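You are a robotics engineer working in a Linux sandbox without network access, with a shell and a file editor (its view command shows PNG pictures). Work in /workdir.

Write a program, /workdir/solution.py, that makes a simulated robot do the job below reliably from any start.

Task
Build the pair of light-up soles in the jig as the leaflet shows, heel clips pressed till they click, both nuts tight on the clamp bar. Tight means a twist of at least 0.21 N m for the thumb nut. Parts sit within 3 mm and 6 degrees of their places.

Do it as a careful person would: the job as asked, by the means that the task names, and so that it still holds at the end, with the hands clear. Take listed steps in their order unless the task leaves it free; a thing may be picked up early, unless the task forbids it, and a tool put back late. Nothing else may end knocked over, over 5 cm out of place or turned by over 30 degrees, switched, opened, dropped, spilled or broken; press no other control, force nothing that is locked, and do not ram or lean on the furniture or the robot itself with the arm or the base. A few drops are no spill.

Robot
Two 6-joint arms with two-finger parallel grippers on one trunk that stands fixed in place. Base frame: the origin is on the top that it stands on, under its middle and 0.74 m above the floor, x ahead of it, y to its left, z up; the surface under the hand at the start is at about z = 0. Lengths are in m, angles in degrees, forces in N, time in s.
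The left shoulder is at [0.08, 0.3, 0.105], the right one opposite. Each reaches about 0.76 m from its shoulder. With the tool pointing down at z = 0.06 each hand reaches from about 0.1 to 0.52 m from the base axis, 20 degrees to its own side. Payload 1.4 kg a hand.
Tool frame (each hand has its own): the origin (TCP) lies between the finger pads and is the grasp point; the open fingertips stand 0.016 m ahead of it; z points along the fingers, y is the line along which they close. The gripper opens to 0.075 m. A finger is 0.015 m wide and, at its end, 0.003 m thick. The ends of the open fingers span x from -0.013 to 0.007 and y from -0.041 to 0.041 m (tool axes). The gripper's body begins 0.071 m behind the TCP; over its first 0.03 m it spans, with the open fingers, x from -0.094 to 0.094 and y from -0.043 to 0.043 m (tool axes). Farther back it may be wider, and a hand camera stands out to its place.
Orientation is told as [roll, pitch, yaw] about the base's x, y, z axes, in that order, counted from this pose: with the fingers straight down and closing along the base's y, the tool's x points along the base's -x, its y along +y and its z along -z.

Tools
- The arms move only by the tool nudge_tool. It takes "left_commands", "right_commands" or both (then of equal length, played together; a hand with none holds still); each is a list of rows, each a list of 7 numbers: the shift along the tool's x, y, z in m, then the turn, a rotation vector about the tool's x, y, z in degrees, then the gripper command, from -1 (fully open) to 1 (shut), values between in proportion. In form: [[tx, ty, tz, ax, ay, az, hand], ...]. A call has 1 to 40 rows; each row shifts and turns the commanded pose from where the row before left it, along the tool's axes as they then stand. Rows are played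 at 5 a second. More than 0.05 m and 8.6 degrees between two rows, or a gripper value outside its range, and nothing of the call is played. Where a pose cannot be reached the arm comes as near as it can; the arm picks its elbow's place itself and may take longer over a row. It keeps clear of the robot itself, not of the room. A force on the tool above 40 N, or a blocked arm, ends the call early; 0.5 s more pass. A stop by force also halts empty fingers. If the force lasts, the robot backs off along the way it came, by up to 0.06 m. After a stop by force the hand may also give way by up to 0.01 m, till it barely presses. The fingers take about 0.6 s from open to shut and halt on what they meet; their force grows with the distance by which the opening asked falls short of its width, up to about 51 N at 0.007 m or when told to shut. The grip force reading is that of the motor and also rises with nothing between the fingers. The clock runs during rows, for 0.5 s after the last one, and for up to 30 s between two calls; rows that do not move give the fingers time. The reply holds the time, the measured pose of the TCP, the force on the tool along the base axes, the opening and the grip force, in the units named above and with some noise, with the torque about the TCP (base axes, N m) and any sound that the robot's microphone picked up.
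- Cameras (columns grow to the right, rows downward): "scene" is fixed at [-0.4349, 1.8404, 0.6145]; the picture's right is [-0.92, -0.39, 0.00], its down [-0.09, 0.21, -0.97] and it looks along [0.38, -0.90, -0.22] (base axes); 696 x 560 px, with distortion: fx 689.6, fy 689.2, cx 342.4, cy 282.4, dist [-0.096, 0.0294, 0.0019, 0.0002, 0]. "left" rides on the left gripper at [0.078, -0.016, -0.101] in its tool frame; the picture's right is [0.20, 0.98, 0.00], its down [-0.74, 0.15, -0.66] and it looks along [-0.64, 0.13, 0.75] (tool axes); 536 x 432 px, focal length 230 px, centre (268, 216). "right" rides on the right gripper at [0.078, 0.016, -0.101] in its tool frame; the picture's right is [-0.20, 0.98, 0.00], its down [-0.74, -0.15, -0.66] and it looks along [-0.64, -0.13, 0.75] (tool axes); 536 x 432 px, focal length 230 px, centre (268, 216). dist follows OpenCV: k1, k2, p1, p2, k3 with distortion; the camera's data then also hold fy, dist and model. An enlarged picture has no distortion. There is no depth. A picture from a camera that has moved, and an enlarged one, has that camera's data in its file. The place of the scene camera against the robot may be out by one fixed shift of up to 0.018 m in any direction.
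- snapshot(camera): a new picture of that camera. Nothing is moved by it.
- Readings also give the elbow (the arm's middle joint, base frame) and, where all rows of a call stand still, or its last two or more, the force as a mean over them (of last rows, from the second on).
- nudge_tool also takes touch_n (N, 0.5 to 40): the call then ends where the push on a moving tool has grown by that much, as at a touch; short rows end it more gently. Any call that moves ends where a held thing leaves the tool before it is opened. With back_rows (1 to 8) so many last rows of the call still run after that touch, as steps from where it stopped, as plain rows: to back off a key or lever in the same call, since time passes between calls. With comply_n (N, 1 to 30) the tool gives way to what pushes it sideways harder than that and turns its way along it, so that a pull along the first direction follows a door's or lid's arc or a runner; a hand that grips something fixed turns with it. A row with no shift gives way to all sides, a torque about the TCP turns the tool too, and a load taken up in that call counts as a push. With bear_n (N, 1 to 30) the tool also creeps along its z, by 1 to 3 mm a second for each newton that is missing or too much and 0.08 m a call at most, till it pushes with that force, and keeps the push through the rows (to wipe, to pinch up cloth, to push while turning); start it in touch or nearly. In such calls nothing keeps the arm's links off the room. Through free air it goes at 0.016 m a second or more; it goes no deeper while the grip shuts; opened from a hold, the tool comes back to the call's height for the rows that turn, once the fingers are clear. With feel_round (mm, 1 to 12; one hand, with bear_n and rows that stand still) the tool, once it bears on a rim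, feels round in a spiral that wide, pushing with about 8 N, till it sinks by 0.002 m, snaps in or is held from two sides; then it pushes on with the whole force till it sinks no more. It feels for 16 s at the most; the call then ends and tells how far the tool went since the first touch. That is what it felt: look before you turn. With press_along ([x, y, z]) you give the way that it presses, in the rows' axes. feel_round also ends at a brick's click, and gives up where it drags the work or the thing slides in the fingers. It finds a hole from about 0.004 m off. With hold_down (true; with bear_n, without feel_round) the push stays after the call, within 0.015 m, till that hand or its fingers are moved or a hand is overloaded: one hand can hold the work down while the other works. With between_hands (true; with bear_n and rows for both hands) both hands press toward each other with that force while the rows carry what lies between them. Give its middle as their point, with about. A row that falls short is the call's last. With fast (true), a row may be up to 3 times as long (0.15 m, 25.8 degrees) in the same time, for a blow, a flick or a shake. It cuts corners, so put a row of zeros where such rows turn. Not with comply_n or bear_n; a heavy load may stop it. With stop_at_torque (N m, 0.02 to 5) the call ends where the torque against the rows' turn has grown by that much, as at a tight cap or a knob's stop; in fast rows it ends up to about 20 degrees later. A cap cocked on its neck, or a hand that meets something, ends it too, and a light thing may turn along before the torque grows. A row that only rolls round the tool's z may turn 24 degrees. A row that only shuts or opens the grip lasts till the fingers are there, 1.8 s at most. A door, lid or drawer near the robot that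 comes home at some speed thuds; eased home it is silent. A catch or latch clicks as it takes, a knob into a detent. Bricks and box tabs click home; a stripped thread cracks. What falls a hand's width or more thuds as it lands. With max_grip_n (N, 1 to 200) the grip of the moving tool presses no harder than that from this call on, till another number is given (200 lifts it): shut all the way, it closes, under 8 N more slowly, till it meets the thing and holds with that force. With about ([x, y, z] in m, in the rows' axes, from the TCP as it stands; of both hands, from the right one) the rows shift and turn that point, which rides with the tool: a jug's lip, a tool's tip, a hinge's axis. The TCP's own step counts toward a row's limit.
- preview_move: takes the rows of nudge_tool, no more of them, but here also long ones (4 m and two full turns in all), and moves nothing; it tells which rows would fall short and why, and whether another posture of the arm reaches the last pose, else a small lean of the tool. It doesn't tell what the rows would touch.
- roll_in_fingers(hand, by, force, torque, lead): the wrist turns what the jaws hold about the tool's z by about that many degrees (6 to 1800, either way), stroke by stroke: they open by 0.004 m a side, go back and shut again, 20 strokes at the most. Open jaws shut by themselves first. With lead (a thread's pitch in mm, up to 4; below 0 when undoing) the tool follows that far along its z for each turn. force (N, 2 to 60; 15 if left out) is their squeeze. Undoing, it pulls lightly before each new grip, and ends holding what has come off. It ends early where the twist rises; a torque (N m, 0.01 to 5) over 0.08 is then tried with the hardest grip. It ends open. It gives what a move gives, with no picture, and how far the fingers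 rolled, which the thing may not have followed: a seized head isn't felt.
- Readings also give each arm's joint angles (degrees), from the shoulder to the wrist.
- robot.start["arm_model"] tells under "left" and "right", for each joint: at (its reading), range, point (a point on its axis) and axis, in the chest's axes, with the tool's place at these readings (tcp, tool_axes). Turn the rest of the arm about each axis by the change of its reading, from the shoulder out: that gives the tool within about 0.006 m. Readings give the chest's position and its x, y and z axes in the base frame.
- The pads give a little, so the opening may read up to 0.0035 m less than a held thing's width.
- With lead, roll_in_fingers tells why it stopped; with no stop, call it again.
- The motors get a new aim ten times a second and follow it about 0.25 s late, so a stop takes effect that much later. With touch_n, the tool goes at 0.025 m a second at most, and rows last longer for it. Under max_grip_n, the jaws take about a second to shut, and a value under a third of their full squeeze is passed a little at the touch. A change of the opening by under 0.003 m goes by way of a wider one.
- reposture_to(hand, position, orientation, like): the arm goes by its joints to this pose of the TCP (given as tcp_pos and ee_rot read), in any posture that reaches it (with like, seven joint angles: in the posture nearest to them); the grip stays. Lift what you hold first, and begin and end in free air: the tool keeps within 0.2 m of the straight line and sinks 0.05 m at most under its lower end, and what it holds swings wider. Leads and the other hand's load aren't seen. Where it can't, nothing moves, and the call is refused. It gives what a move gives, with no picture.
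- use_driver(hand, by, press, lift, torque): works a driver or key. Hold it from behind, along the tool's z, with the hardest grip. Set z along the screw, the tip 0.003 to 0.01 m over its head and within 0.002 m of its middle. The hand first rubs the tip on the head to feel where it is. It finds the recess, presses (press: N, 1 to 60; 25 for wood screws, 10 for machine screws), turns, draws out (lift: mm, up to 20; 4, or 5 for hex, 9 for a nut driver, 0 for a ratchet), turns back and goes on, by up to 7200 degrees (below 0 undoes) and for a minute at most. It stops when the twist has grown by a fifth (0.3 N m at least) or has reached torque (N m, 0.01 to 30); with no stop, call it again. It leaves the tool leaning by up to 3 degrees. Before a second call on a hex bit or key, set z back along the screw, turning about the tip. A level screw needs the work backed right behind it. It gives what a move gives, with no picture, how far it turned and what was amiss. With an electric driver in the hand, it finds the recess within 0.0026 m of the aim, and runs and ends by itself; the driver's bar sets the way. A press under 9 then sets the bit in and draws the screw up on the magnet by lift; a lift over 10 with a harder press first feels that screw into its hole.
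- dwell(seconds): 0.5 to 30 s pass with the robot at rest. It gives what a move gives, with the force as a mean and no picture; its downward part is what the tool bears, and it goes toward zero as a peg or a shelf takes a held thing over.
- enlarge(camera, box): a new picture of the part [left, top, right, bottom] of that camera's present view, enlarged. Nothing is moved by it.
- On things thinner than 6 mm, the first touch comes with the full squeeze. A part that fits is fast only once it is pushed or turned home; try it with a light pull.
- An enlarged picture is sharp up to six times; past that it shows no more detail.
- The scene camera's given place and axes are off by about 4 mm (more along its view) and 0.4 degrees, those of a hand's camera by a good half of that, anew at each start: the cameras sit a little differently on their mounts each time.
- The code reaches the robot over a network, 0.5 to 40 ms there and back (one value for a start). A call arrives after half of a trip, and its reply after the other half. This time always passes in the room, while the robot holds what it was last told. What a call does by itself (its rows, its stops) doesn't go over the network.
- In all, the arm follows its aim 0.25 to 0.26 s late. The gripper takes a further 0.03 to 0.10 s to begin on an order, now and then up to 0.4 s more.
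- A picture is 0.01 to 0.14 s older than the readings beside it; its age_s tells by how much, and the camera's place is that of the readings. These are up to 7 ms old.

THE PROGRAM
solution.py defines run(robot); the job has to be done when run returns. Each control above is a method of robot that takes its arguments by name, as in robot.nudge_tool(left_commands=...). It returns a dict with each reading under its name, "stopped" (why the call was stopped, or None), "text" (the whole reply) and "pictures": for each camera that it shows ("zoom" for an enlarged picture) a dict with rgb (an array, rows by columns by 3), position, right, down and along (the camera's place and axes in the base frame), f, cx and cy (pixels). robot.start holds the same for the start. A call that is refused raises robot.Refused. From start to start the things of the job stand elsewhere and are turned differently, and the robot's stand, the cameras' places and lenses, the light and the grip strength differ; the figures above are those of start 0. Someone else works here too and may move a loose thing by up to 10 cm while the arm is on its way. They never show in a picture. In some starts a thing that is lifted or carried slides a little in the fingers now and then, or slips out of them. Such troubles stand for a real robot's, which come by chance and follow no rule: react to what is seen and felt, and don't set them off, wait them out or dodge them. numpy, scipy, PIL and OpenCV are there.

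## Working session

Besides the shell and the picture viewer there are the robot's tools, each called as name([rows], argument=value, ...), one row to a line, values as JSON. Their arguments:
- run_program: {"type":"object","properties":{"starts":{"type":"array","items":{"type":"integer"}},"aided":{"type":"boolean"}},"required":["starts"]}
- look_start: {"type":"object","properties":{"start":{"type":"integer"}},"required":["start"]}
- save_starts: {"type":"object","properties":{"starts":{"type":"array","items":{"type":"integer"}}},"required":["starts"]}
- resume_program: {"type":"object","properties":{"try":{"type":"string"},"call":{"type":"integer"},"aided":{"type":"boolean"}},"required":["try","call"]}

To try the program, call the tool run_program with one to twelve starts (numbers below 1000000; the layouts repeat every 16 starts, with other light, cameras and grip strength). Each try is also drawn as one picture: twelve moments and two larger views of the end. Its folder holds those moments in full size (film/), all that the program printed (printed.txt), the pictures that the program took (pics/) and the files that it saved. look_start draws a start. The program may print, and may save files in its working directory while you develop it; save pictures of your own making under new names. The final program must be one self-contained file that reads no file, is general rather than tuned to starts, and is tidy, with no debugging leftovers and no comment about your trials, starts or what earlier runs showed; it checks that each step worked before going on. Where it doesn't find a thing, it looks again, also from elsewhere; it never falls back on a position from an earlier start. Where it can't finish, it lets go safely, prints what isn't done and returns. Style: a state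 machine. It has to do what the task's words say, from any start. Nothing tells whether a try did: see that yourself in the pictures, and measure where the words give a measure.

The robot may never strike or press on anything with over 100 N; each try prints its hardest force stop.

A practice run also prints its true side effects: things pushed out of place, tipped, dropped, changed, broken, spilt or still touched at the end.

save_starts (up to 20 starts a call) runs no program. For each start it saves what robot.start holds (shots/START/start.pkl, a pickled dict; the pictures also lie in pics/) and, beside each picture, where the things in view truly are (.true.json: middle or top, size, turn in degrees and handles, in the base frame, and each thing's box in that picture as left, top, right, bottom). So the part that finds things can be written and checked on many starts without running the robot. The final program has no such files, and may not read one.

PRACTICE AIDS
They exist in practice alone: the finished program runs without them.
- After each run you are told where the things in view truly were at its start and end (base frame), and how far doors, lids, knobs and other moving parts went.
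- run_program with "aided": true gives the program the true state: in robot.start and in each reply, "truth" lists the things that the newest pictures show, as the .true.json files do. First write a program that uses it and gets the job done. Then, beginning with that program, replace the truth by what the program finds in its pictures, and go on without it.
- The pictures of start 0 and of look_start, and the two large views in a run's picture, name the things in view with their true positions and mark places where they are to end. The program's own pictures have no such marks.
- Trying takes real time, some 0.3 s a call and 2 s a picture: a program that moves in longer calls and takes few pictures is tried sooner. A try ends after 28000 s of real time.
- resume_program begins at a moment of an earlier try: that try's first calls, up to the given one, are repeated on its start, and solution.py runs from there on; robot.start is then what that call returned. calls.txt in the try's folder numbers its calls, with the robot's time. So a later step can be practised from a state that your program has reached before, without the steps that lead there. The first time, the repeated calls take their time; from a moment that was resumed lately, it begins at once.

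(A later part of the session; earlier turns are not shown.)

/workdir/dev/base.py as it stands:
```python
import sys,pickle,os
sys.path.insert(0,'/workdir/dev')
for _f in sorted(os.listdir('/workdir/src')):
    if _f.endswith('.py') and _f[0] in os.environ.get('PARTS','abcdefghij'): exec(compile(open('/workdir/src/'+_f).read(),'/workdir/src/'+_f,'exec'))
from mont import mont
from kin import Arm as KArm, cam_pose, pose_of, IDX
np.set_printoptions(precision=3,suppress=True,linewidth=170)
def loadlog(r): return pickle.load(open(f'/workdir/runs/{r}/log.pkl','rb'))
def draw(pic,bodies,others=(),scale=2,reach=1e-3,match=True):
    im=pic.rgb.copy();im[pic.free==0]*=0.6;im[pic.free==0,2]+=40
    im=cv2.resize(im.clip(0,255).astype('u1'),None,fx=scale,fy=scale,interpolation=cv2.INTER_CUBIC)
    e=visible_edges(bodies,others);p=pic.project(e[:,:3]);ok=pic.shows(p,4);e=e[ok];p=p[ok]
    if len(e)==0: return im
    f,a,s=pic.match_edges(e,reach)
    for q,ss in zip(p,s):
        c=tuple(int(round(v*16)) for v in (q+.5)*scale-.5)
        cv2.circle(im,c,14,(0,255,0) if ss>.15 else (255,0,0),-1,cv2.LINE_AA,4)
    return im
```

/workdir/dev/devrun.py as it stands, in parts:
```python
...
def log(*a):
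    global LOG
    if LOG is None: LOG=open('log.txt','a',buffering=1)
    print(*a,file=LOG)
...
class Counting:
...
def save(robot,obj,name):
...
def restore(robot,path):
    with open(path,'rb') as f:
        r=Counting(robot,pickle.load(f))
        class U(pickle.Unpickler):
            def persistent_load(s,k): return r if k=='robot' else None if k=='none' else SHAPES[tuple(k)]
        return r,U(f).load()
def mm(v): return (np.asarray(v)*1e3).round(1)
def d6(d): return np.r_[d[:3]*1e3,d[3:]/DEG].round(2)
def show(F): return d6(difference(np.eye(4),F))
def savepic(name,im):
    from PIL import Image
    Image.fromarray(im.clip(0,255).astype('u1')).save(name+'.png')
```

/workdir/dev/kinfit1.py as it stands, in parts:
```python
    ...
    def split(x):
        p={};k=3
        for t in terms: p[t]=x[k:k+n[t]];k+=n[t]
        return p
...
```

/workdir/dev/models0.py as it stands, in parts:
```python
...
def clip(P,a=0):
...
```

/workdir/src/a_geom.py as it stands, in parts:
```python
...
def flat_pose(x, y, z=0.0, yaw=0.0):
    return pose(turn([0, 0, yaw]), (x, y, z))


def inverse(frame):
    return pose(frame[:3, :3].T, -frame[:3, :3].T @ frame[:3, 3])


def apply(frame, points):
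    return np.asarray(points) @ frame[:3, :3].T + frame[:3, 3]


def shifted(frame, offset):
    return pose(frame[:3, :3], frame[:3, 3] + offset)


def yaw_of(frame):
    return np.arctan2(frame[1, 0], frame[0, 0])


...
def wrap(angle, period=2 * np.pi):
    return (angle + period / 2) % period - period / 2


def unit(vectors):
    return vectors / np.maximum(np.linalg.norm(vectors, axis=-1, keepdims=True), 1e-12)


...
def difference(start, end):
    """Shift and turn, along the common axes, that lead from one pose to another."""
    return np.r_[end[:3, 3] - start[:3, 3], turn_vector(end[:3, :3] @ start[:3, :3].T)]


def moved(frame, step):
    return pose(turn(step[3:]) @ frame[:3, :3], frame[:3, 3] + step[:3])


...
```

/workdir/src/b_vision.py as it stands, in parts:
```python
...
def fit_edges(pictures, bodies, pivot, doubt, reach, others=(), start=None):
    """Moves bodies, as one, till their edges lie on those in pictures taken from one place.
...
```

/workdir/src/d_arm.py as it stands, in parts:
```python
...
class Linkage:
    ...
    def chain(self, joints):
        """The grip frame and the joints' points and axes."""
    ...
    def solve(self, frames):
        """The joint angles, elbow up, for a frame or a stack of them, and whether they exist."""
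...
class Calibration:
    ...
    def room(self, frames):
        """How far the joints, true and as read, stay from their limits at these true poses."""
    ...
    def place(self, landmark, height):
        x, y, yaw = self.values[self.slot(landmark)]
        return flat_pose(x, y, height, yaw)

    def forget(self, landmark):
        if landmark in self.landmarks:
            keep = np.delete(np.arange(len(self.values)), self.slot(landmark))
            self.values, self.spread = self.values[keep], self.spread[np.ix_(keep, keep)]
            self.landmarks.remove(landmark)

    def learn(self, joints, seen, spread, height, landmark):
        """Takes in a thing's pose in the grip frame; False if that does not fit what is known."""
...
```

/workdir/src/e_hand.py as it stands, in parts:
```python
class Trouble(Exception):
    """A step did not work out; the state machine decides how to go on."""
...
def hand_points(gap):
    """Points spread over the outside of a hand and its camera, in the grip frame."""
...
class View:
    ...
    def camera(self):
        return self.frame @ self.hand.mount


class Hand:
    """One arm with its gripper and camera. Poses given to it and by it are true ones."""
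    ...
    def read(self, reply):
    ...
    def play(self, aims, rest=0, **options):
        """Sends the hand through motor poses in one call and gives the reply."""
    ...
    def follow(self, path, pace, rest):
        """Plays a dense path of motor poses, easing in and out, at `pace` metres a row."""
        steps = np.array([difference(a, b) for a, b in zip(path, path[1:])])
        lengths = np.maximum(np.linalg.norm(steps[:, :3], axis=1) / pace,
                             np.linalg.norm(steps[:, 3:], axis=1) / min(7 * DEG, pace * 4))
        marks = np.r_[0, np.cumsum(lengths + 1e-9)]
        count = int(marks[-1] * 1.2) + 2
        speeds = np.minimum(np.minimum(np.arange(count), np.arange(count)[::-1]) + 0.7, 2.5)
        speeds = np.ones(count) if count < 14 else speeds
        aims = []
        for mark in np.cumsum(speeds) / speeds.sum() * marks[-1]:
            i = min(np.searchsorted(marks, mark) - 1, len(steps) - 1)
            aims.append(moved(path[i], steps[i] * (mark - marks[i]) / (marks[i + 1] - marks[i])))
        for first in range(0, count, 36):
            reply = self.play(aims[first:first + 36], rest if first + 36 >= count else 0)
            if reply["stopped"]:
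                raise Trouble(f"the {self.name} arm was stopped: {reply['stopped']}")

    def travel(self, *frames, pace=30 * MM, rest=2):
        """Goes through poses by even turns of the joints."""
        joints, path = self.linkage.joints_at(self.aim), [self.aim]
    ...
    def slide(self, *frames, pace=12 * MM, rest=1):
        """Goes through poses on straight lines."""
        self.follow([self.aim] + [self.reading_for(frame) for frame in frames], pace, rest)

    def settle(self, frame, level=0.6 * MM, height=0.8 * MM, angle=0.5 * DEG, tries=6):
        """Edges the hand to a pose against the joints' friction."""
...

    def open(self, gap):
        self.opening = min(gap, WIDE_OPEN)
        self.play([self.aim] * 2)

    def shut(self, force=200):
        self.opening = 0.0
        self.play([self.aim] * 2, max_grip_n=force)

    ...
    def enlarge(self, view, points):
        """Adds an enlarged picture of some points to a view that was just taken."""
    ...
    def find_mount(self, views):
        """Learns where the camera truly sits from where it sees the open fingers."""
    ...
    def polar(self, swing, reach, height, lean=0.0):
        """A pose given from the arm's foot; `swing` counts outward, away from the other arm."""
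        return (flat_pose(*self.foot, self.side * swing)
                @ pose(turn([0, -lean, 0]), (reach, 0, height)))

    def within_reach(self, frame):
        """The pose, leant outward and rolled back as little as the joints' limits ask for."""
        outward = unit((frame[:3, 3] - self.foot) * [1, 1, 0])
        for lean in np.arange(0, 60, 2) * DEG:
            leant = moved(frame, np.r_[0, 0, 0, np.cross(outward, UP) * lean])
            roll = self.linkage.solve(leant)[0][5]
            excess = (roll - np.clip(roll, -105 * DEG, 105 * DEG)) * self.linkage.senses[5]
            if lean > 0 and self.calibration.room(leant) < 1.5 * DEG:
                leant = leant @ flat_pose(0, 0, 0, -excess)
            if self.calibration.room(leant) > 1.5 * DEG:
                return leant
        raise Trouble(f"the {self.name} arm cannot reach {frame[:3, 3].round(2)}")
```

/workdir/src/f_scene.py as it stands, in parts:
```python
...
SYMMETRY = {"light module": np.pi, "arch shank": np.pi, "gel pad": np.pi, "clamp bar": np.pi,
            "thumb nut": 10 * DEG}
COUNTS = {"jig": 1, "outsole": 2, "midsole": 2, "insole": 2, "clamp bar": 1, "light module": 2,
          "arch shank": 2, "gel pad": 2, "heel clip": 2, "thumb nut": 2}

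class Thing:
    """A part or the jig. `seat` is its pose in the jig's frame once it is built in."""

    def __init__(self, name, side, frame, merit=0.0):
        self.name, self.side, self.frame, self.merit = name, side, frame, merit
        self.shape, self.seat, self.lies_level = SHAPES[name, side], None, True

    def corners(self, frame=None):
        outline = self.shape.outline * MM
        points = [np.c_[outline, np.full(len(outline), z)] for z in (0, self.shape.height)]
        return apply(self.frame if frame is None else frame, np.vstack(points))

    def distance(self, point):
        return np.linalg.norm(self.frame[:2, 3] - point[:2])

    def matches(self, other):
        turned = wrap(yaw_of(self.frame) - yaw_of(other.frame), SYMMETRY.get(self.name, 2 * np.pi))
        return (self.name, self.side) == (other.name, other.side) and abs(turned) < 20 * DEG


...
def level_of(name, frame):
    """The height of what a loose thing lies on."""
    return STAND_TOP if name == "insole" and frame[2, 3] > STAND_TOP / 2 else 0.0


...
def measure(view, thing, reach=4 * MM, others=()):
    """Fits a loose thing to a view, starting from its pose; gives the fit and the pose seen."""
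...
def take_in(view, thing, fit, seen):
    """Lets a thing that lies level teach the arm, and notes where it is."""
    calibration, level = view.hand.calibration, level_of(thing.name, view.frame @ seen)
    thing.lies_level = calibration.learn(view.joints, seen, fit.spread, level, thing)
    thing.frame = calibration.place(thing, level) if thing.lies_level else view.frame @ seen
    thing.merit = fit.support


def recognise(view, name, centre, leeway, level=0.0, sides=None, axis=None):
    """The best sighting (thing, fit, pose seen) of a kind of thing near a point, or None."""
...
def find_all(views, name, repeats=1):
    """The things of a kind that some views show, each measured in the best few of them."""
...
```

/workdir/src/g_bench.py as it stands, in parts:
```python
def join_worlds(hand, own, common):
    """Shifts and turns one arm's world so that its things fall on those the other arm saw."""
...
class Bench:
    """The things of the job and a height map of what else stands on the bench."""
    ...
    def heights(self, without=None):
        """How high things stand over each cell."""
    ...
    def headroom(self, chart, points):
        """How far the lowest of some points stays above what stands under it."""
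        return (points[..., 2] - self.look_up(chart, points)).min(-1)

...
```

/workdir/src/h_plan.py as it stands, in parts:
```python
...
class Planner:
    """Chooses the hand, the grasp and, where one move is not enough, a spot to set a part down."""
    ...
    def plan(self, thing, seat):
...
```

View /workdir/tmp/b.png

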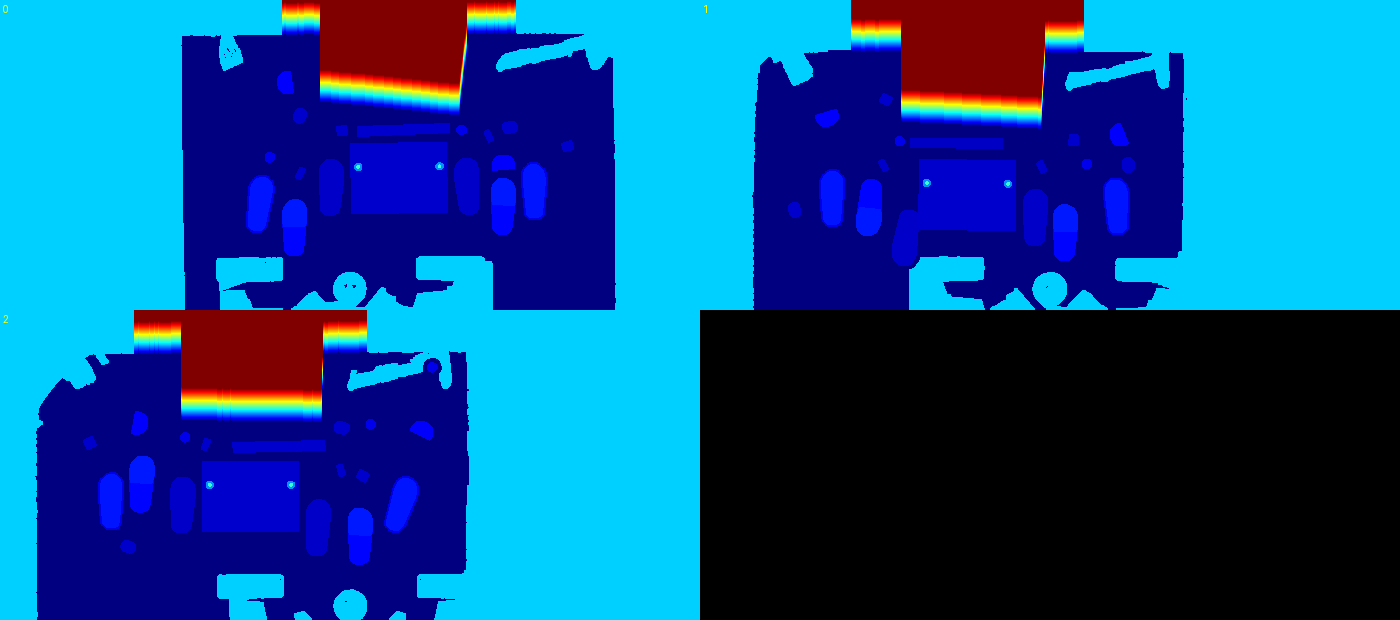

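```bash
cd /workdir; python3 - <<'EOF'
p='/workdir/src/e_hand.py';s=open(p).read()
s=s.replace('''            if reply["stopped"]:
                raise Trouble(f"the {self.name} arm was stopped: {reply['stopped']}")
''','''            if reply["stopped"]:
                raise Trouble(f"the {self.name} arm was stopped: {reply['stopped']}")
            if "out of reach" in reply["text"]:
                raise Trouble(f"the {self.name} arm fell short of its goal")
''')
a=s.index('    def within_reach(')
s=s[:a]+'''    def within_reach(self, frame):
        """The pose, leant outward and rolled back as little as the joints' limits ask for."""
        outward = unit((frame[:3, 3] - self.foot) * [1, 1, 0])
        roll = self.linkage.solve(frame)[0][5] * self.linkage.senses[5]
        for rolled in (frame, frame @ flat_pose(0, 0, 0, np.clip(roll, -100 * DEG, 100 * DEG) - roll)):
            leant = np.array([moved(rolled, np.r_[0, 0, 0, np.cross(outward, UP) * lean])
                              for lean in np.arange(0, 50, 2) * DEG])
            reached = self.calibration.room(leant) > 1.5 * DEG
            if reached.any():
                return leant[reached.argmax()]
        raise Trouble(f"the {self.name} arm cannot reach {frame[:3, 3].round(2)}")

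    def outline(self):
        """Points on the hand and on what it holds, in the grip frame."""
        points = hand_points(round(max(self.gap, self.opening), 3))
        if self.load is None:
            return points
        edges = self.load.shape.edges[::4, :3] * [MM, MM, 0]
        return np.vstack([points, apply(self.hold, edges)])

    def raised(self, frame, height):
        """The pose drawn back along the fingers till hand and load are at a height."""
        for _ in range(2):
            rise = max(0.0, height - apply(frame, self.outline())[:, 2].min())
            frame = self.within_reach(shifted(frame, frame[:3, 2] * rise / frame[2, 2]))
        return frame

    def drawn_in(self, frame):
        outward = (frame[:3, 3] - self.foot) * [1, 1, 0]
        return self.within_reach(shifted(frame, unit(outward) * min(0, 0.3 - np.linalg.norm(outward))))

    def swept(self, frames):
        """Points that hand and load pass on the way through some poses."""
        joints = [self.linkage.solve(inverse(self.calibration.anchor) @ frame)[0] for frame in frames]
        path = [self.calibration.anchor @ self.linkage.chain(between)[0]
                for start, end in zip(joints, joints[1:])
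                for between in np.linspace(start, end, int(np.abs(end - start).max() / (2 * DEG)) + 2)]
        outline = self.outline()
        return np.vstack([apply(frame, outline) for frame in path])
'''
open(p,'w').write(s)
EOF
cat > src/i_job.py <<'EOF'


# ------------------------------------------------------------------------------------- the job

ORDER = ("outsole", "midsole", "light module", "gel pad", "arch shank", "heel clip", "insole",
         "clamp bar", "thumb nut")
STEPS = [(name, side) for name in ORDER for side in ((0,) if name == "clamp bar" else (1, -1))]
ENTRY = {"outsole": 12, "midsole": 8, "light module": 12, "gel pad": 12, "arch shank": 12,
         "heel clip": 6, "insole": 4, "clamp bar": STUD_TOP - POST_TOP, "thumb nut": 13}
SURVEY = ((0.20, 0.22, range(70, -61, -26)), (0.33, 0.12, range(-60, 81, 20)),
          (0.44, 0.15, range(80, -61, -20)))


class Job:
    """The state machine. Each state is a method that returns the name of the next one."""

    def __init__(self, robot):
        self.robot, self.hands = robot, [Hand(robot, name) for name in HANDS]
        self.bench = self.main = self.planner = self.move = None
        self.built, self.state, self.busy = {}, "survey", None

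    @property
    def step(self):
        return next((step for step in STEPS if step not in self.built), None)

    def seat_of(self, name, side):
        """Where a part belongs, in the jig's frame; it follows the part that it rests on."""
        if name == "outsole":
            return flat_pose(0, side * SLOT * MM, PLATE_TOP * MM)
        if name == "clamp bar":
            return flat_pose(STUD[0] * MM, 0, POST_TOP * MM, np.pi / 2)
        if name == "thumb nut":
            return flat_pose(STUD[0] * MM, side * STUD[1] * MM, 52 * MM)
        base = self.built["outsole" if name == "midsole" else "midsole", side].seat
        if name in POCKETS:
            return base @ flat_pose(POCKETS[name][0] * MM, -0.5 * side * MM, (MIDSOLE_TOP - 12) * MM)
        x, z = {"midsole": (0, 3), "heel clip": (-67, MIDSOLE_TOP - 4.6), "insole": (0, MIDSOLE_TOP)}[name]
        return base @ flat_pose(x * MM, 0, z * MM)

    # ------------------------------------------------------------------------------- moving about

    def park(self, hand):
        goal = hand.within_reach(hand.polar(60 * DEG, 0.2, 0.15))
        self.go(hand, goal) if self.bench else hand.travel(goal)

    def use(self, hand):
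        """Gets the other hand out of the way."""
        if self.busy not in (None, hand):
            self.park(self.busy)
        self.busy = hand

    def go(self, hand, goal):
        """Takes the lowest way to a pose that keeps hand and load clear of everything."""
        chart, routes = self.bench.heights(without=hand.load), []
        for height in np.array([45, 65, 85, 110]) * MM:
            start, end = hand.raised(hand.frame, height), hand.raised(goal, height)
            for route in ([start, end], [start, hand.drawn_in(start), hand.drawn_in(end), end]):
                routes.append((self.bench.headroom(chart, hand.swept(route)), route))
            if max(room for room, _ in routes) > 15 * MM:
                break
        route = max(routes, key=lambda entry: min(entry[0], 15 * MM))[1]
        hand.travel(*route, goal)

    # ------------------------------------------------------------------------------------ looking

    def look(self, hand, points):
        view = hand.view()
        hand.enlarge(view, points)
        return view

    def gauge_load(self, view):
        """Measures how the part sits in the fingers."""
        hand, fits = view.hand, []
        to_camera = inverse(hand.mount)
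        body = [(hand.load.shape, to_camera @ hand.hold)]
        for slid in (0, 4, -4, 8, -8):
            fits.append(fit_edges(view.pictures, body, to_camera,
                                  [5 * MM, 1 * MM, 2 * MM, 1 * DEG, 4 * DEG, 2 * DEG], 3 * MM,
                                  start=[slid * MM, 0, 0, 0, 0, 0]))
            if fits[-1].support > 0.85:
                break
        fit = max(fits, key=lambda fit: fit.support)
        if fit.support < 0.5:
            raise Trouble(f"the {hand.load.name} does not sit right in the fingers")
        hand.hold = hand.mount @ fit.change @ body[0][1]

    def assembly(self, view, without=None):
        """The jig with what is built into it, and the hand's load, as bodies before the camera."""
        jig, hand = inverse(view.camera) @ self.bench.jig.frame, view.hand
        bodies = [(self.bench.jig.shape, jig)] + [
            (thing.shape, jig @ thing.seat) for thing in self.built.values() if thing is not without]
        return bodies, [(hand.load.shape, inverse(hand.mount) @ hand.hold)] if hand.load else []

    def gauge_jig(self, view, others=()):
        """Measures where the jig stands as seen from here."""
        jig, (bodies, load) = self.bench.jig, self.assembly(view)
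        start = bodies[0][1]
        load += [(thing.shape, inverse(view.camera) @ thing.frame) for thing in others]
        fit = fit_edges(view.pictures, bodies, start,
                        [4 * MM, 4 * MM, 2 * MM, 0.5 * DEG, 0.5 * DEG, 0.7 * DEG], 5 * MM, load)
        if fit.support < 0.6:
            raise Trouble("the jig does not look as it should")
        seen = view.hand.mount @ fit.change @ start
        view.hand.calibration.learn(view.joints, seen, fit.spread, 0.0, jig)
        jig.frame = view.frame @ seen
        for thing in self.built.values():
            thing.frame = jig.frame @ thing.seat

    def gauge_part(self, view, thing, seat):
        """Measures a part in the jig; gives its pose in the jig's frame and how well it matched."""
        bodies, load = self.assembly(view, without=thing)
        start = bodies[0][1] @ seat
        fit = fit_edges(view.pictures, [(thing.shape, start)], start,
                        [2 * MM, 2 * MM, 4 * MM, 4 * DEG, 4 * DEG, 3 * DEG], 3 * MM, bodies + load)
        return seat @ moved(np.eye(4), fit.step), fit.support

    def spot(self, view, thing):
        """Measures a loose part anew where it is expected. Tells whether it is there."""
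        fit, seen = measure(view, thing, 5 * MM)
        if fit.support < 0.85:
            level = level_of(thing.name, thing.frame)
            second = recognise(view, thing.name, thing.frame[:2, 3], 15 * MM, level, (thing.side,))
            if second and second[1].support > fit.support:
                _, fit, seen = second
        if fit.support < 0.65:
            return False
        take_in(view, thing, fit, seen)
        view.hand.calibration.forget(thing)
        return True

    # ------------------------------------------------------------------------------------- states

    def survey(self):
        for hand in self.hands:
            self.park(hand)
        views, found = {}, {}
        for hand in self.hands:
            views[hand] = []
            for reach, height, swings in SURVEY:
                for swing in swings:
                    hand.travel(hand.within_reach(hand.polar(swing * DEG, reach, height)), pace=40 * MM)
                    views[hand].append(hand.view())
            hand.travel(hand.drawn_in(hand.frame))
            self.park(hand)
            hand.find_mount(views[hand])
            found[hand] = [thing for name, repeats in SIGHTINGS.items()
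                           for thing in find_all(views[hand], name, repeats)]
            for thing in found[hand]:
                if thing.lies_level:
                    thing.frame = hand.calibration.place(thing, thing.frame[2, 3])
            for landmark in list(hand.calibration.landmarks):
                if landmark.name != "jig":
                    hand.calibration.forget(landmark)
        jigs = [(thing.distance(hand.foot), i) for i, hand in enumerate(self.hands)
                for thing in found[hand] if thing.name == "jig"]
        if not jigs:
            raise Trouble("the jig is nowhere to be seen")
        self.main, helper = self.hands[min(jigs)[1]], self.hands[1 - min(jigs)[1]]
        join_worlds(helper, found[helper], found[self.main])
        things = []
        sightings = [(thing.merit - thing.distance(hand.foot), thing)
                     for hand in self.hands for thing in found[hand]]
        for _, thing in sorted(sightings, key=lambda sighting: -sighting[0]):
            kin = [other for other in things if other.name == thing.name]
            if len(kin) < COUNTS[thing.name] and all(
                    other.distance(thing.frame[:3, 3]) > 25 * MM for other in kin):
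                things.append(thing)
        self.bench = Bench(things, sum(views.values(), []))
        self.planner = Planner(self.bench, [self.main, helper], self.main)
        return "choose"

    def choose(self):
        if self.step is None:
            return "finish"
        name, side = self.step
        seat = self.bench.jig.frame @ self.seat_of(name, side)
        loose = [thing for thing in self.bench.things
                 if thing.name == name and thing.seat is None and thing.side in (0, side)]
        self.move = self.planner.plan(min(loose, key=lambda thing: thing.distance(seat[:3, 3])), seat)
        return "approach"

    def approach(self):
        hand, thing, grasp = self.move.hand, self.move.thing, self.move.grasp
        self.use(hand)
        hand.opening, expected = self.move.gap, thing.frame
        self.go(hand, hand.within_reach(thing.frame @ grasp.frame @ flat_pose(0, 0, 45 * MM)))
        if not self.spot(self.look(hand, thing.corners()), thing):
            raise Trouble(f"the {thing.name} is not where it was")
        shift = difference(expected, thing.frame)
        turned = wrap(shift[5], SYMMETRY.get(thing.name, 2 * np.pi))
        thing.frame = moved(thing.frame, [0, 0, 0, 0, 0, turned - shift[5]])
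        return "grip" if np.linalg.norm(shift[:3]) < 10 * MM and abs(turned) < 10 * DEG else "choose"

    def grip(self):
        hand, thing, grasp = self.move.hand, self.move.thing, self.move.grasp
        goal = thing.frame @ grasp.frame
        hand.slide(goal @ Planner.BACK_OFF)
        hand.settle(goal @ Planner.BACK_OFF, 1 * MM, 2 * MM, tries=3)
        hand.slide(goal, pace=6 * MM)
        hand.settle(goal, 1 * MM, 0.8 * MM, tries=4)
        if hand.frame[2, 3] > goal[2, 3] + 3 * MM:
            raise Trouble(f"the fingers did not get down beside the {thing.name}")
        hand.shut()
        if not grasp.width - 7 * MM < hand.gap < grasp.width + 5 * MM or hand.gap < 0.5 * MM:
            raise Trouble(f"the fingers missed the {thing.name}")
        hand.load, hand.hold = thing, inverse(hand.frame) @ thing.frame
        hand.hold[1, 3] = inverse(grasp.frame)[1, 3]
        hand.slide(goal @ Planner.BACK_OFF, pace=8 * MM, rest=0)
        return "fit" if self.move.final else "ferry"

    def ferry(self):
        hand, thing = self.move.hand, self.move.thing
        goal = self.move.goal @ self.move.grasp.frame
        self.go(hand, goal @ Planner.BACK_OFF)
        hand.slide(shifted(goal, 3 * MM * UP), pace=6 * MM)
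        hand.press(3)
        thing.frame = hand.frame @ hand.hold
        hand.release(self.move.gap)
        hand.slide(goal @ Planner.BACK_OFF)
        thing.frame = flat_pose(*thing.frame[:2, 3], 0, yaw_of(thing.frame))
        return "choose"

    def aim_at(self, seat, height):
        """Brings the load over its seat and measures both from there."""
        hand, jig = self.main, self.bench.jig
        goal = shifted(jig.frame @ seat, height * UP) @ inverse(hand.hold)
        hand.slide(hand.within_reach(goal), pace=6 * MM, rest=2)
        view = self.look(hand, hand.load.corners(jig.frame @ seat))
        self.gauge_load(view)
        self.gauge_jig(view)

    def fit(self):
        hand, thing, jig = self.main, self.move.thing, self.bench.jig
        name, side = self.step
        seat, entry = self.seat_of(name, side), ENTRY[name] * MM
        seat = seat @ flat_pose(0, 0, 0, wrap(yaw_of(self.move.goal) - yaw_of(jig.frame @ seat)))
        self.go(hand, hand.within_reach(shifted(jig.frame @ seat, (entry + 25 * MM) * UP) @ inverse(hand.hold)))
        self.aim_at(seat, entry + 25 * MM)
        self.aim_at(seat, entry + 6 * MM)
        self.move.seat = seat
        return "insert"

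    def insert(self):
        hand, thing, jig, seat = self.main, self.move.thing, self.bench.jig, self.move.seat
        entry = ENTRY[thing.name] * MM
        goal = jig.frame @ seat @ inverse(hand.hold)
        hand.settle(shifted(goal, (entry + 3 * MM) * UP), 0.5 * MM, 1.5 * MM, 0.3 * DEG, tries=4)
        hand.press(4)
        if hand.frame[2, 3] - goal[2, 3] > entry - 2.5 * MM:
            hand.press(8, feel_round=3)
        if hand.frame[2, 3] - goal[2, 3] > entry - 2.5 * MM:
            raise Trouble(f"the {thing.name} does not go in")
        thing.frame = hand.frame @ hand.hold
        hand.release(hand.gap + 9 * MM)
        hand.slide(hand.within_reach(shifted(goal, 45 * MM * UP)), rest=2)
        return "check"

    def check(self):
        hand, thing, jig, seat = self.main, self.move.thing, self.bench.jig, self.move.seat
        thing.frame = jig.frame @ seat
        view = self.look(hand, thing.corners())
        self.gauge_jig(view, [thing])
        lies, support = self.gauge_part(view, thing, seat)
        thing.seat = flat_pose(*lies[:2, 3], seat[2, 3], yaw_of(lies))
        self.built[self.step] = thing
        return "choose"

    def finish(self):
        return None
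EOF
python3 - <<'EOF'
p='/workdir/src/e_hand.py';s=open(p).read()
s=s.replace('''    def open(self, gap):''','''    def press(self, force, rows=4, **options):
        """Lets the hand creep along its fingers till it bears on something."""
        for _ in range(4):
            reply = self.play([self.aim] * rows, bear_n=force, **options)
            if reply["stopped"]:
                raise Trouble(f"the {self.name} arm was stopped: {reply['stopped']}")
            if options or self.force @ self.reading[:3, 2] > 0.5 * force:
                break
        return reply

    def release(self, gap):
        """Takes the weight off the load and lets go of it."""
        self.play([self.aim @ flat_pose(0, 0, 2 * MM)])
        self.open(gap)
        self.load = None

    def open(self, gap):''')
open(p,'w').write(s)
p='/workdir/src/f_scene.py';s=open(p).read()
s=s.replace('''

class Thing:''','''SIGHTINGS = {"outsole": 3, "midsole": 3, "clamp bar": 2, "jig": 4, "insole": 1, "heel clip": 1,
             "gel pad": 1, "light module": 1, "arch shank": 1, "thumb nut": 1}


class Thing:''',1)
open(p,'w').write(s)
EOF
cat > dev/jobrun.py <<'EOF'
from devrun import *
import traceback
def wrapf(obj,name,after):
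    f=getattr(obj,name)
    def g(*a,**k):
        r=f(*a,**k);after(r,*a,**k);return r
    setattr(obj,name,g)
JOB=[None];VERB=[1]
def extra(r): return ' '.join(l for l in r['text'].split('\n') if not l.startswith(('left_','right_','time_s','chest','left joints','right joints')))[:260]
def relof(h):
    j=JOB[0];m=j.move
    if m is not None and h.load is not None and getattr(m,'seat',None) is not None: return 'rel '+str(show(inverse(j.bench.jig.frame@m.seat)@h.frame@h.hold))
    return 'at '+str(show(h.frame))
def p_play(r,h,aims,rest=0,**o):
    e=extra(r)
    if o or e: log(f'   [{h.robot.n}] {h.name[0]} {o}',relof(h),'F',h.force,'gap',mm(h.gap),e)
wrapf(Hand,'play',p_play)
wrapf(Hand,'settle',lambda r,h,f,*a,**k: VERB[0] and log(f'   [{h.robot.n}] settled',d6(difference(f,h.frame))))
FITS=[];LAST=[None]
def p_fit(r,pics,bodies,pivot,doubt,reach,others=(),start=None):
    FITS.append(r);LAST[0]=(pics,bodies,others,r)
wrapf(base,'fit_edges',p_fit)
def pic(tag):
    pics,bodies,others,r=LAST[0]
    ims=[draw(p,[(s,r.change@f) for s,f in bodies],others,scale=1.5) for p in pics]
    savepic(f'v{JOB[0].robot.n:04d}_{tag}',np.hstack([cv2.resize(i,(804,648)) for i in ims]))
def p_g(tag):
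    def f(r,j,view,*a,**k):
        if FITS:
            b=max(FITS,key=lambda x:x.support)
            if VERB[0]: log(f'   [{j.robot.n}] {tag} n={len(FITS)} sup {b.support:.2f} seen {b.seen:.0f} step',d6(b.step),(relof(view.hand) if tag=='jig' and view.hand.load else ''))
            if b.support<.75 or VERB[0]>1: pic(tag)
        FITS.clear()
    return f
for n,t in(('gauge_load','load'),('gauge_jig','jig'),('gauge_part','part'),('spot','spot')):
    if hasattr(Job,n): wrapf(Job,n,p_g(t))
wrapf(Job,'look',lambda *a,**k:FITS.clear())
def drive(robot,ck=None,until=lambda j:False):
    if ck: robot,job=restore(robot,ck if ck[0]=='/' else '/workdir/runs/'+ck)
    else: robot=Counting(robot);job=Job(robot)
    JOB[0]=job
    while job.state and not until(job):
        m=job.move
        log(f'== {job.state} {job.step}',(f'{m.hand.name} {"final" if m.final else show(m.goal)[[0,1,5]]} thing {show(m.thing.frame)} grasp {show(m.grasp.frame)} gap {mm(m.gap)}' if job.state=='approach' else ''))
        t0=time.time()
        try:
            job.state=job.advance() if hasattr(job,'advance') else getattr(job,job.state)()
        except Exception as e:
            log(traceback.format_exc());print('FAILED',job.state,job.step,e)
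            if LAST[0]: pic('fail')
            break
        if job.state: save(robot,job,f'{robot.n}_{job.state}')
    return job
EOF
sed -i "s/^    log('CK',name.*//" dev/devrun.py
cat > solution.py <<'EOF'
import sys
sys.path.insert(0,'/workdir/dev')
from jobrun import *
def run(robot):
    drive(robot,until=lambda j:j.step==('heel clip',1) and j.state=='insert')
EOF
```

```text
(no output)
```

run_program(starts=[0])

```text
start 0: the program ran to its end; ended at 673 s after 418 calls; force stops 0; side effects: sole shank0 is still touched; picture: runs/014_start0/film.png
truly, at the start (base frame, m): lilac outsole middle [0.305, -0.354, 0.006], turned -86.0 degrees; white midsole middle [0.184, 0.166, 0.012], turned -92.0 degrees; light module middle [0.473, 0.02, 0.006], turned -175.0 degrees; arch shank middle [0.345, 0.146, 0.006], turned -118.0 degrees; gel pad middle [0.519, 0.146, 0.006], turned 153.0 degrees; pink insole middle [0.256, 0.271, 0.02], turned -98.0 degrees; lilac outsole middle [0.305, 0.054, 0.006], turned -93.0 degrees; white midsole middle [0.244, -0.461, 0.012], turned -93.0 degrees; light module middle [0.423, -0.654, 0.006], turned 19.0 degrees; arch shank middle [0.455, -0.421, 0.006], turned -66.0 degrees; gel pad middle [0.478, -0.483, 0.006], turned 105.0 degrees; pink insole middle [0.289, -0.556, 0.02], turned -90.0 degrees; clamp bar middle [0.476, -0.164, 0.006], turned -88.0 degrees; heel clip middle [0.617, 0.19, 0.01], turned -173.0 degrees; thumb nut middle [0.395, 0.238, 0.008], turned -64.0 degrees; heel clip middle [0.376, -0.463, 0.01], turned 93.0 degrees
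truly, at the end (base frame, m): lilac outsole middle [0.33, -0.096, 0.018], turned -90.0 degrees; white midsole middle [0.33, -0.095, 0.027], turned -90.0 degrees; light module middle [0.275, -0.096, 0.029], turned 90.0 degrees; arch shank middle [0.32, -0.097, 0.041], turned -89.0 degrees; gel pad middle [0.37, -0.096, 0.029], turned 90.0 degrees; pink insole middle [0.256, 0.271, 0.02], turned -98.0 degrees; lilac outsole middle [0.33, -0.205, 0.018], turned -90.0 degrees; white midsole middle [0.331, -0.205, 0.027], turned -91.0 degrees; light module middle [0.276, -0.204, 0.029], turned -90.0 degrees; arch shank middle [0.455, -0.421, 0.006], turned -66.0 degrees; gel pad middle [0.371, -0.204, 0.029], turned 91.0 degrees; pink insole middle [0.289, -0.556, 0.02], turned -90.0 degrees; clamp bar middle [0.476, -0.164, 0.006], turned -88.0 degrees; heel clip middle [0.617, 0.19, 0.01], turned -173.0 degrees; thumb nut middle [0.395, 0.238, 0.008], turned -64.0 degrees; heel clip middle [0.376, -0.463, 0.01], turned 93.0 degrees
FAILED insert ('arch shank', 1) the arch shank does not go in
```

```bash
cd /workdir; cat runs/014_start0/log.txt | cut -c1-260 | tail -150
```

```text
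   [201] r {'bear_n': 4} rel [-1.19 -0.44  1.83 -0.11 -0.01 -0.07] F [-1.9 -0.6 -1. ] gap 59.3 
   [202] r {'bear_n': 4} rel [-0.73  0.34  0.65 -0.12 -0.2   0.12] F [ 1.5 -0.1  0. ] gap 59.3 
   [203] r {'bear_n': 4} rel [-0.31 -0.09  0.47 -0.03 -0.21  0.02] F [ 0.3 -0.2  0. ] gap 59.3 
   [204] r {'bear_n': 4} rel [-0.17 -0.09  0.43 -0.03 -0.31  0.02] F [0.4 0.  3.6] gap 59.3 
== check ('midsole', -1) 
   [209] jig n=1 sup 0.82 seen 2035 step [-0.24  0.21 -0.18 -0.05 -0.01  0.01] 
   [209] part n=1 sup 1.00 seen 1014 step [-0.54 -0.21  0.43 -0.2  -0.04  0.03] 
== choose ('light module', 1) 
== approach ('light module', 1) left [348.  52. 135.] thing [484.86  20.8    0.     0.     0.    95.51] grasp [  0.     0.     5.5   12.56  -0.   179.56] gap 46.0
   [213] spot n=1 sup 0.99 seen 164 step [-2.48 -0.98 -0.92 -0.34  0.41 -0.08] 
== grip ('light module', 1) 
   [217] settled [ 0.87 -1.89  3.76 -0.29 -0.49 -0.05]
   [222] settled [ 0.04 -1.88  2.92 -0.31 -0.3  -0.18]
   [223] l {'max_grip_n': 200} at [485.97  17.44   7.35  -5.94  -6.81 -84.47] F [ 0.4  0.  -0.2] gap 26.9 
== ferry ('light module', 1) 
   [227] l {'bear_n': 3} at [348.89  49.97   4.63  -3.33  -7.59 -45.07] F [ 0.6 -0.5  5.3] gap 26.9 
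== choose ('light module', 1) 
== approach ('light module', 1) right final thing [347.85  50.99   0.     0.     0.   134.94] grasp [0.  0.  5.5 0.  0.  0. ] gap 46.0
   [234] spot n=1 sup 0.98 seen 164 step [ 3.98  1.57 -1.46 -0.24  0.05 -0.15] 
== grip ('light module', 1) 
   [235] settled [-0.38 -0.39 -0.22 -0.1  -0.01  0.18]
   [237] settled [-0.56  0.08 -0.29 -0.03 -0.08  0.19]
   [238] r {'max_grip_n': 200} at [343.77  52.41   5.18   0.08   0.05 134.58] F [-0.2 -1.3  0.1] gap 27.1 
== fit ('light module', 1) 
   [243] load n=1 sup 0.88 seen 104 step [-1.45 -0.09 -1.64  0.01 -0.41 -0.45] 
   [243] jig n=1 sup 0.92 seen 2970 step [ 0.64 -1.36 -0.03 -0.01 -0.14 -0.18] at [288.06 -94.84  63.61   0.06   0.25   0.34]
   [246] load n=5 sup 0.83 seen 104 step [ 0.13 -0.   -0.24  0.04 -0.33 -0.14] 
   [246] jig n=1 sup 0.92 seen 2750 step [ 0.34  0.33 -0.16 -0.03 -0.03  0.04] at [290.28 -95.84  49.48   0.24  -0.05   0.13]
== insert ('light module', 1) 
   [249] settled [-0.1  -0.48 -0.52  0.13  0.1  -0.05]
   [250] r {'bear_n': 4} rel [ 0.24 -0.34  6.02  0.13 -0.01  0.04] F [0.8 1.7 1.9] gap 27.1 
== check ('light module', 1) 
   [255] jig n=1 sup 0.92 seen 3105 step [-0.68  0.01  0.37 -0.04  0.05  0.  ] 
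   [255] part n=1 sup 0.98 seen 131 step [-0.36 -0.11 -0.27 -0.13  0.22 -0.28] 
== choose ('light module', -1) 
== approach ('light module', -1) right [ 348.   52. -150.] thing [ 439.99 -651.73    0.      0.      0.    109.98] grasp [ 0.    0.    5.5  -7.85  7.85 89.75] gap 50.0
   [258] spot n=1 sup 0.93 seen 164 step [-1.72  2.14 -2.7  -0.04 -0.04 -0.4 ] 
== grip ('light module', -1) 
   [260] settled [-0.92  0.04 -0.55 -0.18 -0.11  0.08]
   [262] settled [-0.22 -0.66  0.69 -0.15 -0.12 -0.02]
   [263] r {'max_grip_n': 200} at [ 439.98 -654.71    5.31   13.93    2.58 -159.91] F [ 0.2 -0.5  1.7] gap 30.6 
== ferry ('light module', -1) 
   [268] r {'bear_n': 3} at [348.53  52.5    5.49   5.34   9.18 -59.53] F [ 0.  -0.6  2. ] gap 30.6 
== choose ('light module', -1) 
== approach ('light module', -1) right final thing [ 348.66   52.28    0.     -0.     -0.   -149.61] grasp [ 0.   0.   5.5  0.   0.  90. ] gap 50.0
   [274] spot n=1 sup 0.96 seen 167 step [ 0.67 -2.44 -1.9   0.47 -0.21  0.11] 
== grip ('light module', -1) 
   [275] settled [-0.37  0.32 -0.42  0.21  0.05 -0.3 ]
   [276] settled [-0.82  0.53  0.62  0.02  0.17 -0.12]
   [277] r {'max_grip_n': 200} at [346.09  55.39   4.96   0.05  -0.03 -59.48] F [1.2 1.3 0.9] gap 31.0 
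== fit ('light module', -1) 
   [282] load n=5 sup 0.68 seen 118 step [-0.61  0.01 -1.48 -0.04  0.12 -0.05] 
   [282] jig n=1 sup 0.77 seen 2721 step [-0.92 -0.2   0.55 -0.15  0.09 -0.05] at [ 288.51 -203.78   63.89   -0.11    0.25   90.15]
   [285] load n=5 sup 0.54 seen 119 step [ 0.25 -0.03 -0.34  0.05 -0.56 -0.26] 
   [285] jig n=1 sup 0.76 seen 2471 step [-0.25  0.52  0.08  0.    0.01  0.16] at [ 287.91 -203.65   48.63   -0.1    -0.1    90.27]
== insert ('light module', -1) 
   [287] settled [-0.13  0.27 -0.34  0.08 -0.07  0.12]
   [288] r {'bear_n': 4} rel [-0.26 -0.18  9.79  0.08 -0.17  0.02] F [0.8 1.1 5.5] gap 31.0 
   [289] r {'bear_n': 8, 'feel_round': 3} rel [ 3.52  1.17  4.68 -1.85 -0.39 -0.79] F [ 0.  -0.2  8.2] gap 31.0 the right tool went since the first touch: [0.0039, 0.0018, -0.0051]
== check ('light module', -1) 
   [294] jig n=1 sup 0.72 seen 2902 step [ 0.85 -0.85  0.21 -0.42  0.38 -0.08] 
   [294] part n=1 sup 0.94 seen 128 step [ 0.6   0.97 -1.93  0.41 -0.24 -0.19] 
== choose ('gel pad', 1) 
== approach ('gel pad', 1) left [348.  52.  45.] thing [532.01 147.26   0.     0.     0.    63.89] grasp [0.  0.  5.5 0.  0.  0. ] gap 62.0
   [298] spot n=1 sup 0.86 seen 194 step [-0.54  0.57 -1.59  0.66 -0.33 -0.28] 
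== grip ('gel pad', 1) 
   [302] settled [-0.37 -0.15 -1.38  0.24  0.4   0.02]
   [307] settled [-1.01 -0.45 -2.63  0.11  0.14 -0.07]
   [308] l {'max_grip_n': 200} at [531.08 145.8    5.35  -0.17   0.23  63.01] F [ 0.2 -0.8  0.1] gap 43.2 
== ferry ('gel pad', 1) 
   [312] l {'bear_n': 3} at [348.31  51.52   2.38  -0.26  -0.1   44.83] F [0.3 0.5 3.4] gap 43.2 
== choose ('gel pad', 1) 
== approach ('gel pad', 1) right final thing [348.79  51.95   0.     0.     0.    44.98] grasp [ 0.   0.   5.5  0.   0.  90. ] gap 52.0
   [319] spot n=1 sup 0.87 seen 188 step [ 1.61  3.19 -2.38  0.71  0.55  0.48] 
== grip ('gel pad', 1) 
   [322] settled [-0.02  0.37 -0.29 -0.08  0.01  0.32]
   [324] settled [ 0.61  0.43 -0.39  0.2  -0.12  0.04]
   [325] r {'max_grip_n': 200} at [348.76  55.22   5.17   0.17  -0.12 135.22] F [ 0.6 -0.6  0.1] gap 32.7 
== fit ('gel pad', 1) 
   [330] load n=5 sup 0.68 seen 142 step [-3.05 -0.06 -1.59 -0.09 -0.26  0.26] 
   [330] jig n=1 sup 0.77 seen 2141 step [-0.24  0.66 -0.97  0.42 -0.55 -0.03] at [383.31 -95.19  66.01   0.25   0.73  90.26]
   [333] load n=5 sup 0.67 seen 144 step [ 0.2  -0.05 -0.14  0.18 -0.35  0.09] 
   [333] jig n=1 sup 0.78 seen 2139 step [-0.43  0.73  0.03  0.01 -0.09  0.06] at [384.04 -92.63  47.07   0.08   0.08  89.92]
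== insert ('gel pad', 1) 
   [336] settled [-0.34 -0.32  0.04 -0.14  0.05  0.15]
   [337] r {'bear_n': 4} rel [ 0.84 -0.2   7.16 -0.05 -0.34  0.07] F [-0.3  0.6 -0.6] gap 32.7 
   [338] r {'bear_n': 4} rel [ 0.92  0.16  5.04  0.14 -0.55  0.09] F [1.6 0.1 3.3] gap 32.7 
== check ('gel pad', 1) 
   [343] jig n=1 sup 0.76 seen 2295 step [-0.05 -0.65  0.27  0.03 -0.04 -0.13] 
   [343] part n=1 sup 0.97 seen 153 step [-0.31  0.54 -1.29  0.42 -0.35  0.2 ] 
== choose ('gel pad', -1) 
== approach ('gel pad', -1) right [348.  52. 120.] thing [ 494.8  -479.92    0.      0.      0.     14.56] grasp [  0.     0.     5.5   -6.28  -6.28 -89.84] gap 52.0
   [346] spot n=1 sup 0.90 seen 191 step [-0.83 -2.62 -1.11  0.13  0.5   0.57] 
== grip ('gel pad', -1) 
   [349] settled [ 0.06 -0.03 -0.48 -0.14  0.18  0.07]
   [350] settled [-0.02 -0.1   0.16 -0.22  0.07 -0.02]
   [351] r {'max_grip_n': 200} at [ 494.07 -482.65    4.66   -5.26   -6.82  -74.89] F [ 0.6 -1.   1.1] gap 32.7 
== ferry ('gel pad', -1) 
   [355] r {'bear_n': 3} at [348.06  51.67   4.75   2.42  -8.15  29.85] F [1.4 1.9 2.5] gap 32.7 
== choose ('gel pad', -1) 
== approach ('gel pad', -1) right final thing [348.03  51.68   0.     0.     0.   119.92] grasp [0.  0.  5.5 0.  0.  0. ] gap 62.0
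   [361] spot n=1 sup 0.86 seen 197 step [ 3.49  2.48 -2.12  0.42 -0.84  0.77] 
== grip ('gel pad', -1) 
   [363] settled [-0.42 -0.03 -0.46 -0.09  0.1   0.12]
   [364] settled [ 0.05  0.2   0.44 -0.09  0.1   0.12]
   [365] r {'max_grip_n': 200} at [343.8   52.64   3.39   0.02   0.32 120.73] F [-0.6  0.4  0.2] gap 42.9 
== fit ('gel pad', -1) 
   [370] load n=5 sup 0.79 seen 147 step [-0.99 -0.25 -1.81  0.13 -0.55 -0.27] 
   [370] jig n=1 sup 0.81 seen 2365 step [ 0.66  0.33 -0.21 -0.07  0.28  0.04] at [ 382.77 -202.23   63.58    0.24    0.19    0.71]
   [373] load n=5 sup 0.74 seen 147 step [ 0.19 -0.03 -0.31  0.24 -0.22 -0.34] 
   [373] jig n=1 sup 0.85 seen 2246 step [ 0.55 -0.07 -0.46 -0.14 -0.1   0.32] at [ 384.35 -202.35   47.11    0.16    0.49    0.74]
== insert ('gel pad', -1) 
   [375] settled [ 0.12  0.09 -0.61  0.05  0.02  0.11]
   [376] r {'bear_n': 4} rel [ 1.13 -0.26  6.92  0.13 -0.48  0.2 ] F [ 1.4 -0.7  8.4] gap 42.9 
== check ('gel pad', -1) 
   [381] jig n=1 sup 0.79 seen 2551 step [-1.04  0.57  0.58  0.18  0.37  0.06] 
   [381] part n=1 sup 0.97 seen 153 step [ 0.83  0.13 -0.56 -0.05  0.37  0.14] 
== choose ('arch shank', 1) 
== approach ('arch shank', 1) left [316.  36. 180.] thing [357.83 147.92   0.     0.     0.   152.52] grasp [  0.    0.    5.5   0.    0.  180. ] gap 36.0
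   [385] spot n=1 sup 0.96 seen 140 step [-0.58  1.37 -1.45 -0.29  0.    0.14] 
== grip ('arch shank', 1) 
   [386] settled [ 0.5   0.16  0.4  -0.04 -0.17 -0.03]
   [387] settled [ 0.55 -0.73  0.54 -0.03 -0.17 -0.13]
   [388] l {'max_grip_n': 200} at [358.01 146.09   5.95   0.01  -0.18 -27.25] F [0.6 0.7 0.7] gap 16.8 
== ferry ('arch shank', 1) 
   [392] l {'bear_n': 3} at [316.24  34.39   5.63  -0.2   -0.22  -0.02] F [ 1.2 -1.   3.9] gap 16.8 
== choose ('arch shank', 1) 
== approach ('arch shank', 1) right final thing [ 315.3    34.37    0.     -0.     -0.   -179.99] grasp [  0.    0.    5.5   0.    0.  180. ] gap 36.0
   [399] spot n=1 sup 0.94 seen 140 step [ 1.06 -1.06 -1.24  0.26 -0.02  0.13] 
== grip ('arch shank', 1) 
   [400] settled [ 0.48 -0.02  1.21 -0.18  0.1   0.12]
   [405] settled [ 1.1   0.33  0.51  0.2  -0.02  0.22]
   [406] r {'max_grip_n': 200} at [314.91  36.6    8.42   0.2   -0.12   0.26] F [-0.1 -1.3 -0.3] gap 16.6 
== fit ('arch shank', 1) 
   [411] load n=1 sup 0.87 seen 72 step [ 2.25 -0.07  0.68 -0.12 -0.27  0.14] 
   [411] jig n=1 sup 0.79 seen 3427 step [ 0.63 -0.73 -0.52 -0.04 -0.65 -0.23] at [331.07 -92.9   68.36   0.49   0.09   0.69]
   [414] load n=5 sup 0.81 seen 72 step [ 0.04  0.03 -0.05  0.04  0.11 -0.06] 
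   [414] jig n=1 sup 0.76 seen 2746 step [ 1.45  0.29 -0.63 -0.27 -0.14  0.09] at [329.22 -95.79  50.55   0.5    0.01   0.68]
== insert ('arch shank', 1) 
   [416] settled [ 0.01 -0.4   0.07 -0.   -0.07 -0.19]
   [417] r {'bear_n': 4} rel [-0.91  0.52 12.47 -0.18  0.38 -0.19] F [0.5 0.9 5.4] gap 16.6 
   [418] r {'bear_n': 8, 'feel_round': 3} rel [-2.52  1.48 11.92 -2.48  1.72  0.03] F [-0.7 -0.7  8. ] gap 16.6 the right tool went since the first touch: [0.0001, -0.0006, -0.0003]
Traceback (most recent call last):
  File "/workdir/dev/jobrun.py", line 47, in drive
    job.state=job.advance() if hasattr(job,'advance') else getattr(job,job.state)()
                                                           ~~~~~~~~~~~~~~~~~~~~~~^^
  File "/workdir/src/i_job.py", line 252, in insert
    raise Trouble(f"the {thing.name} does not go in")
base.Trouble: the arch shank does not go in
```

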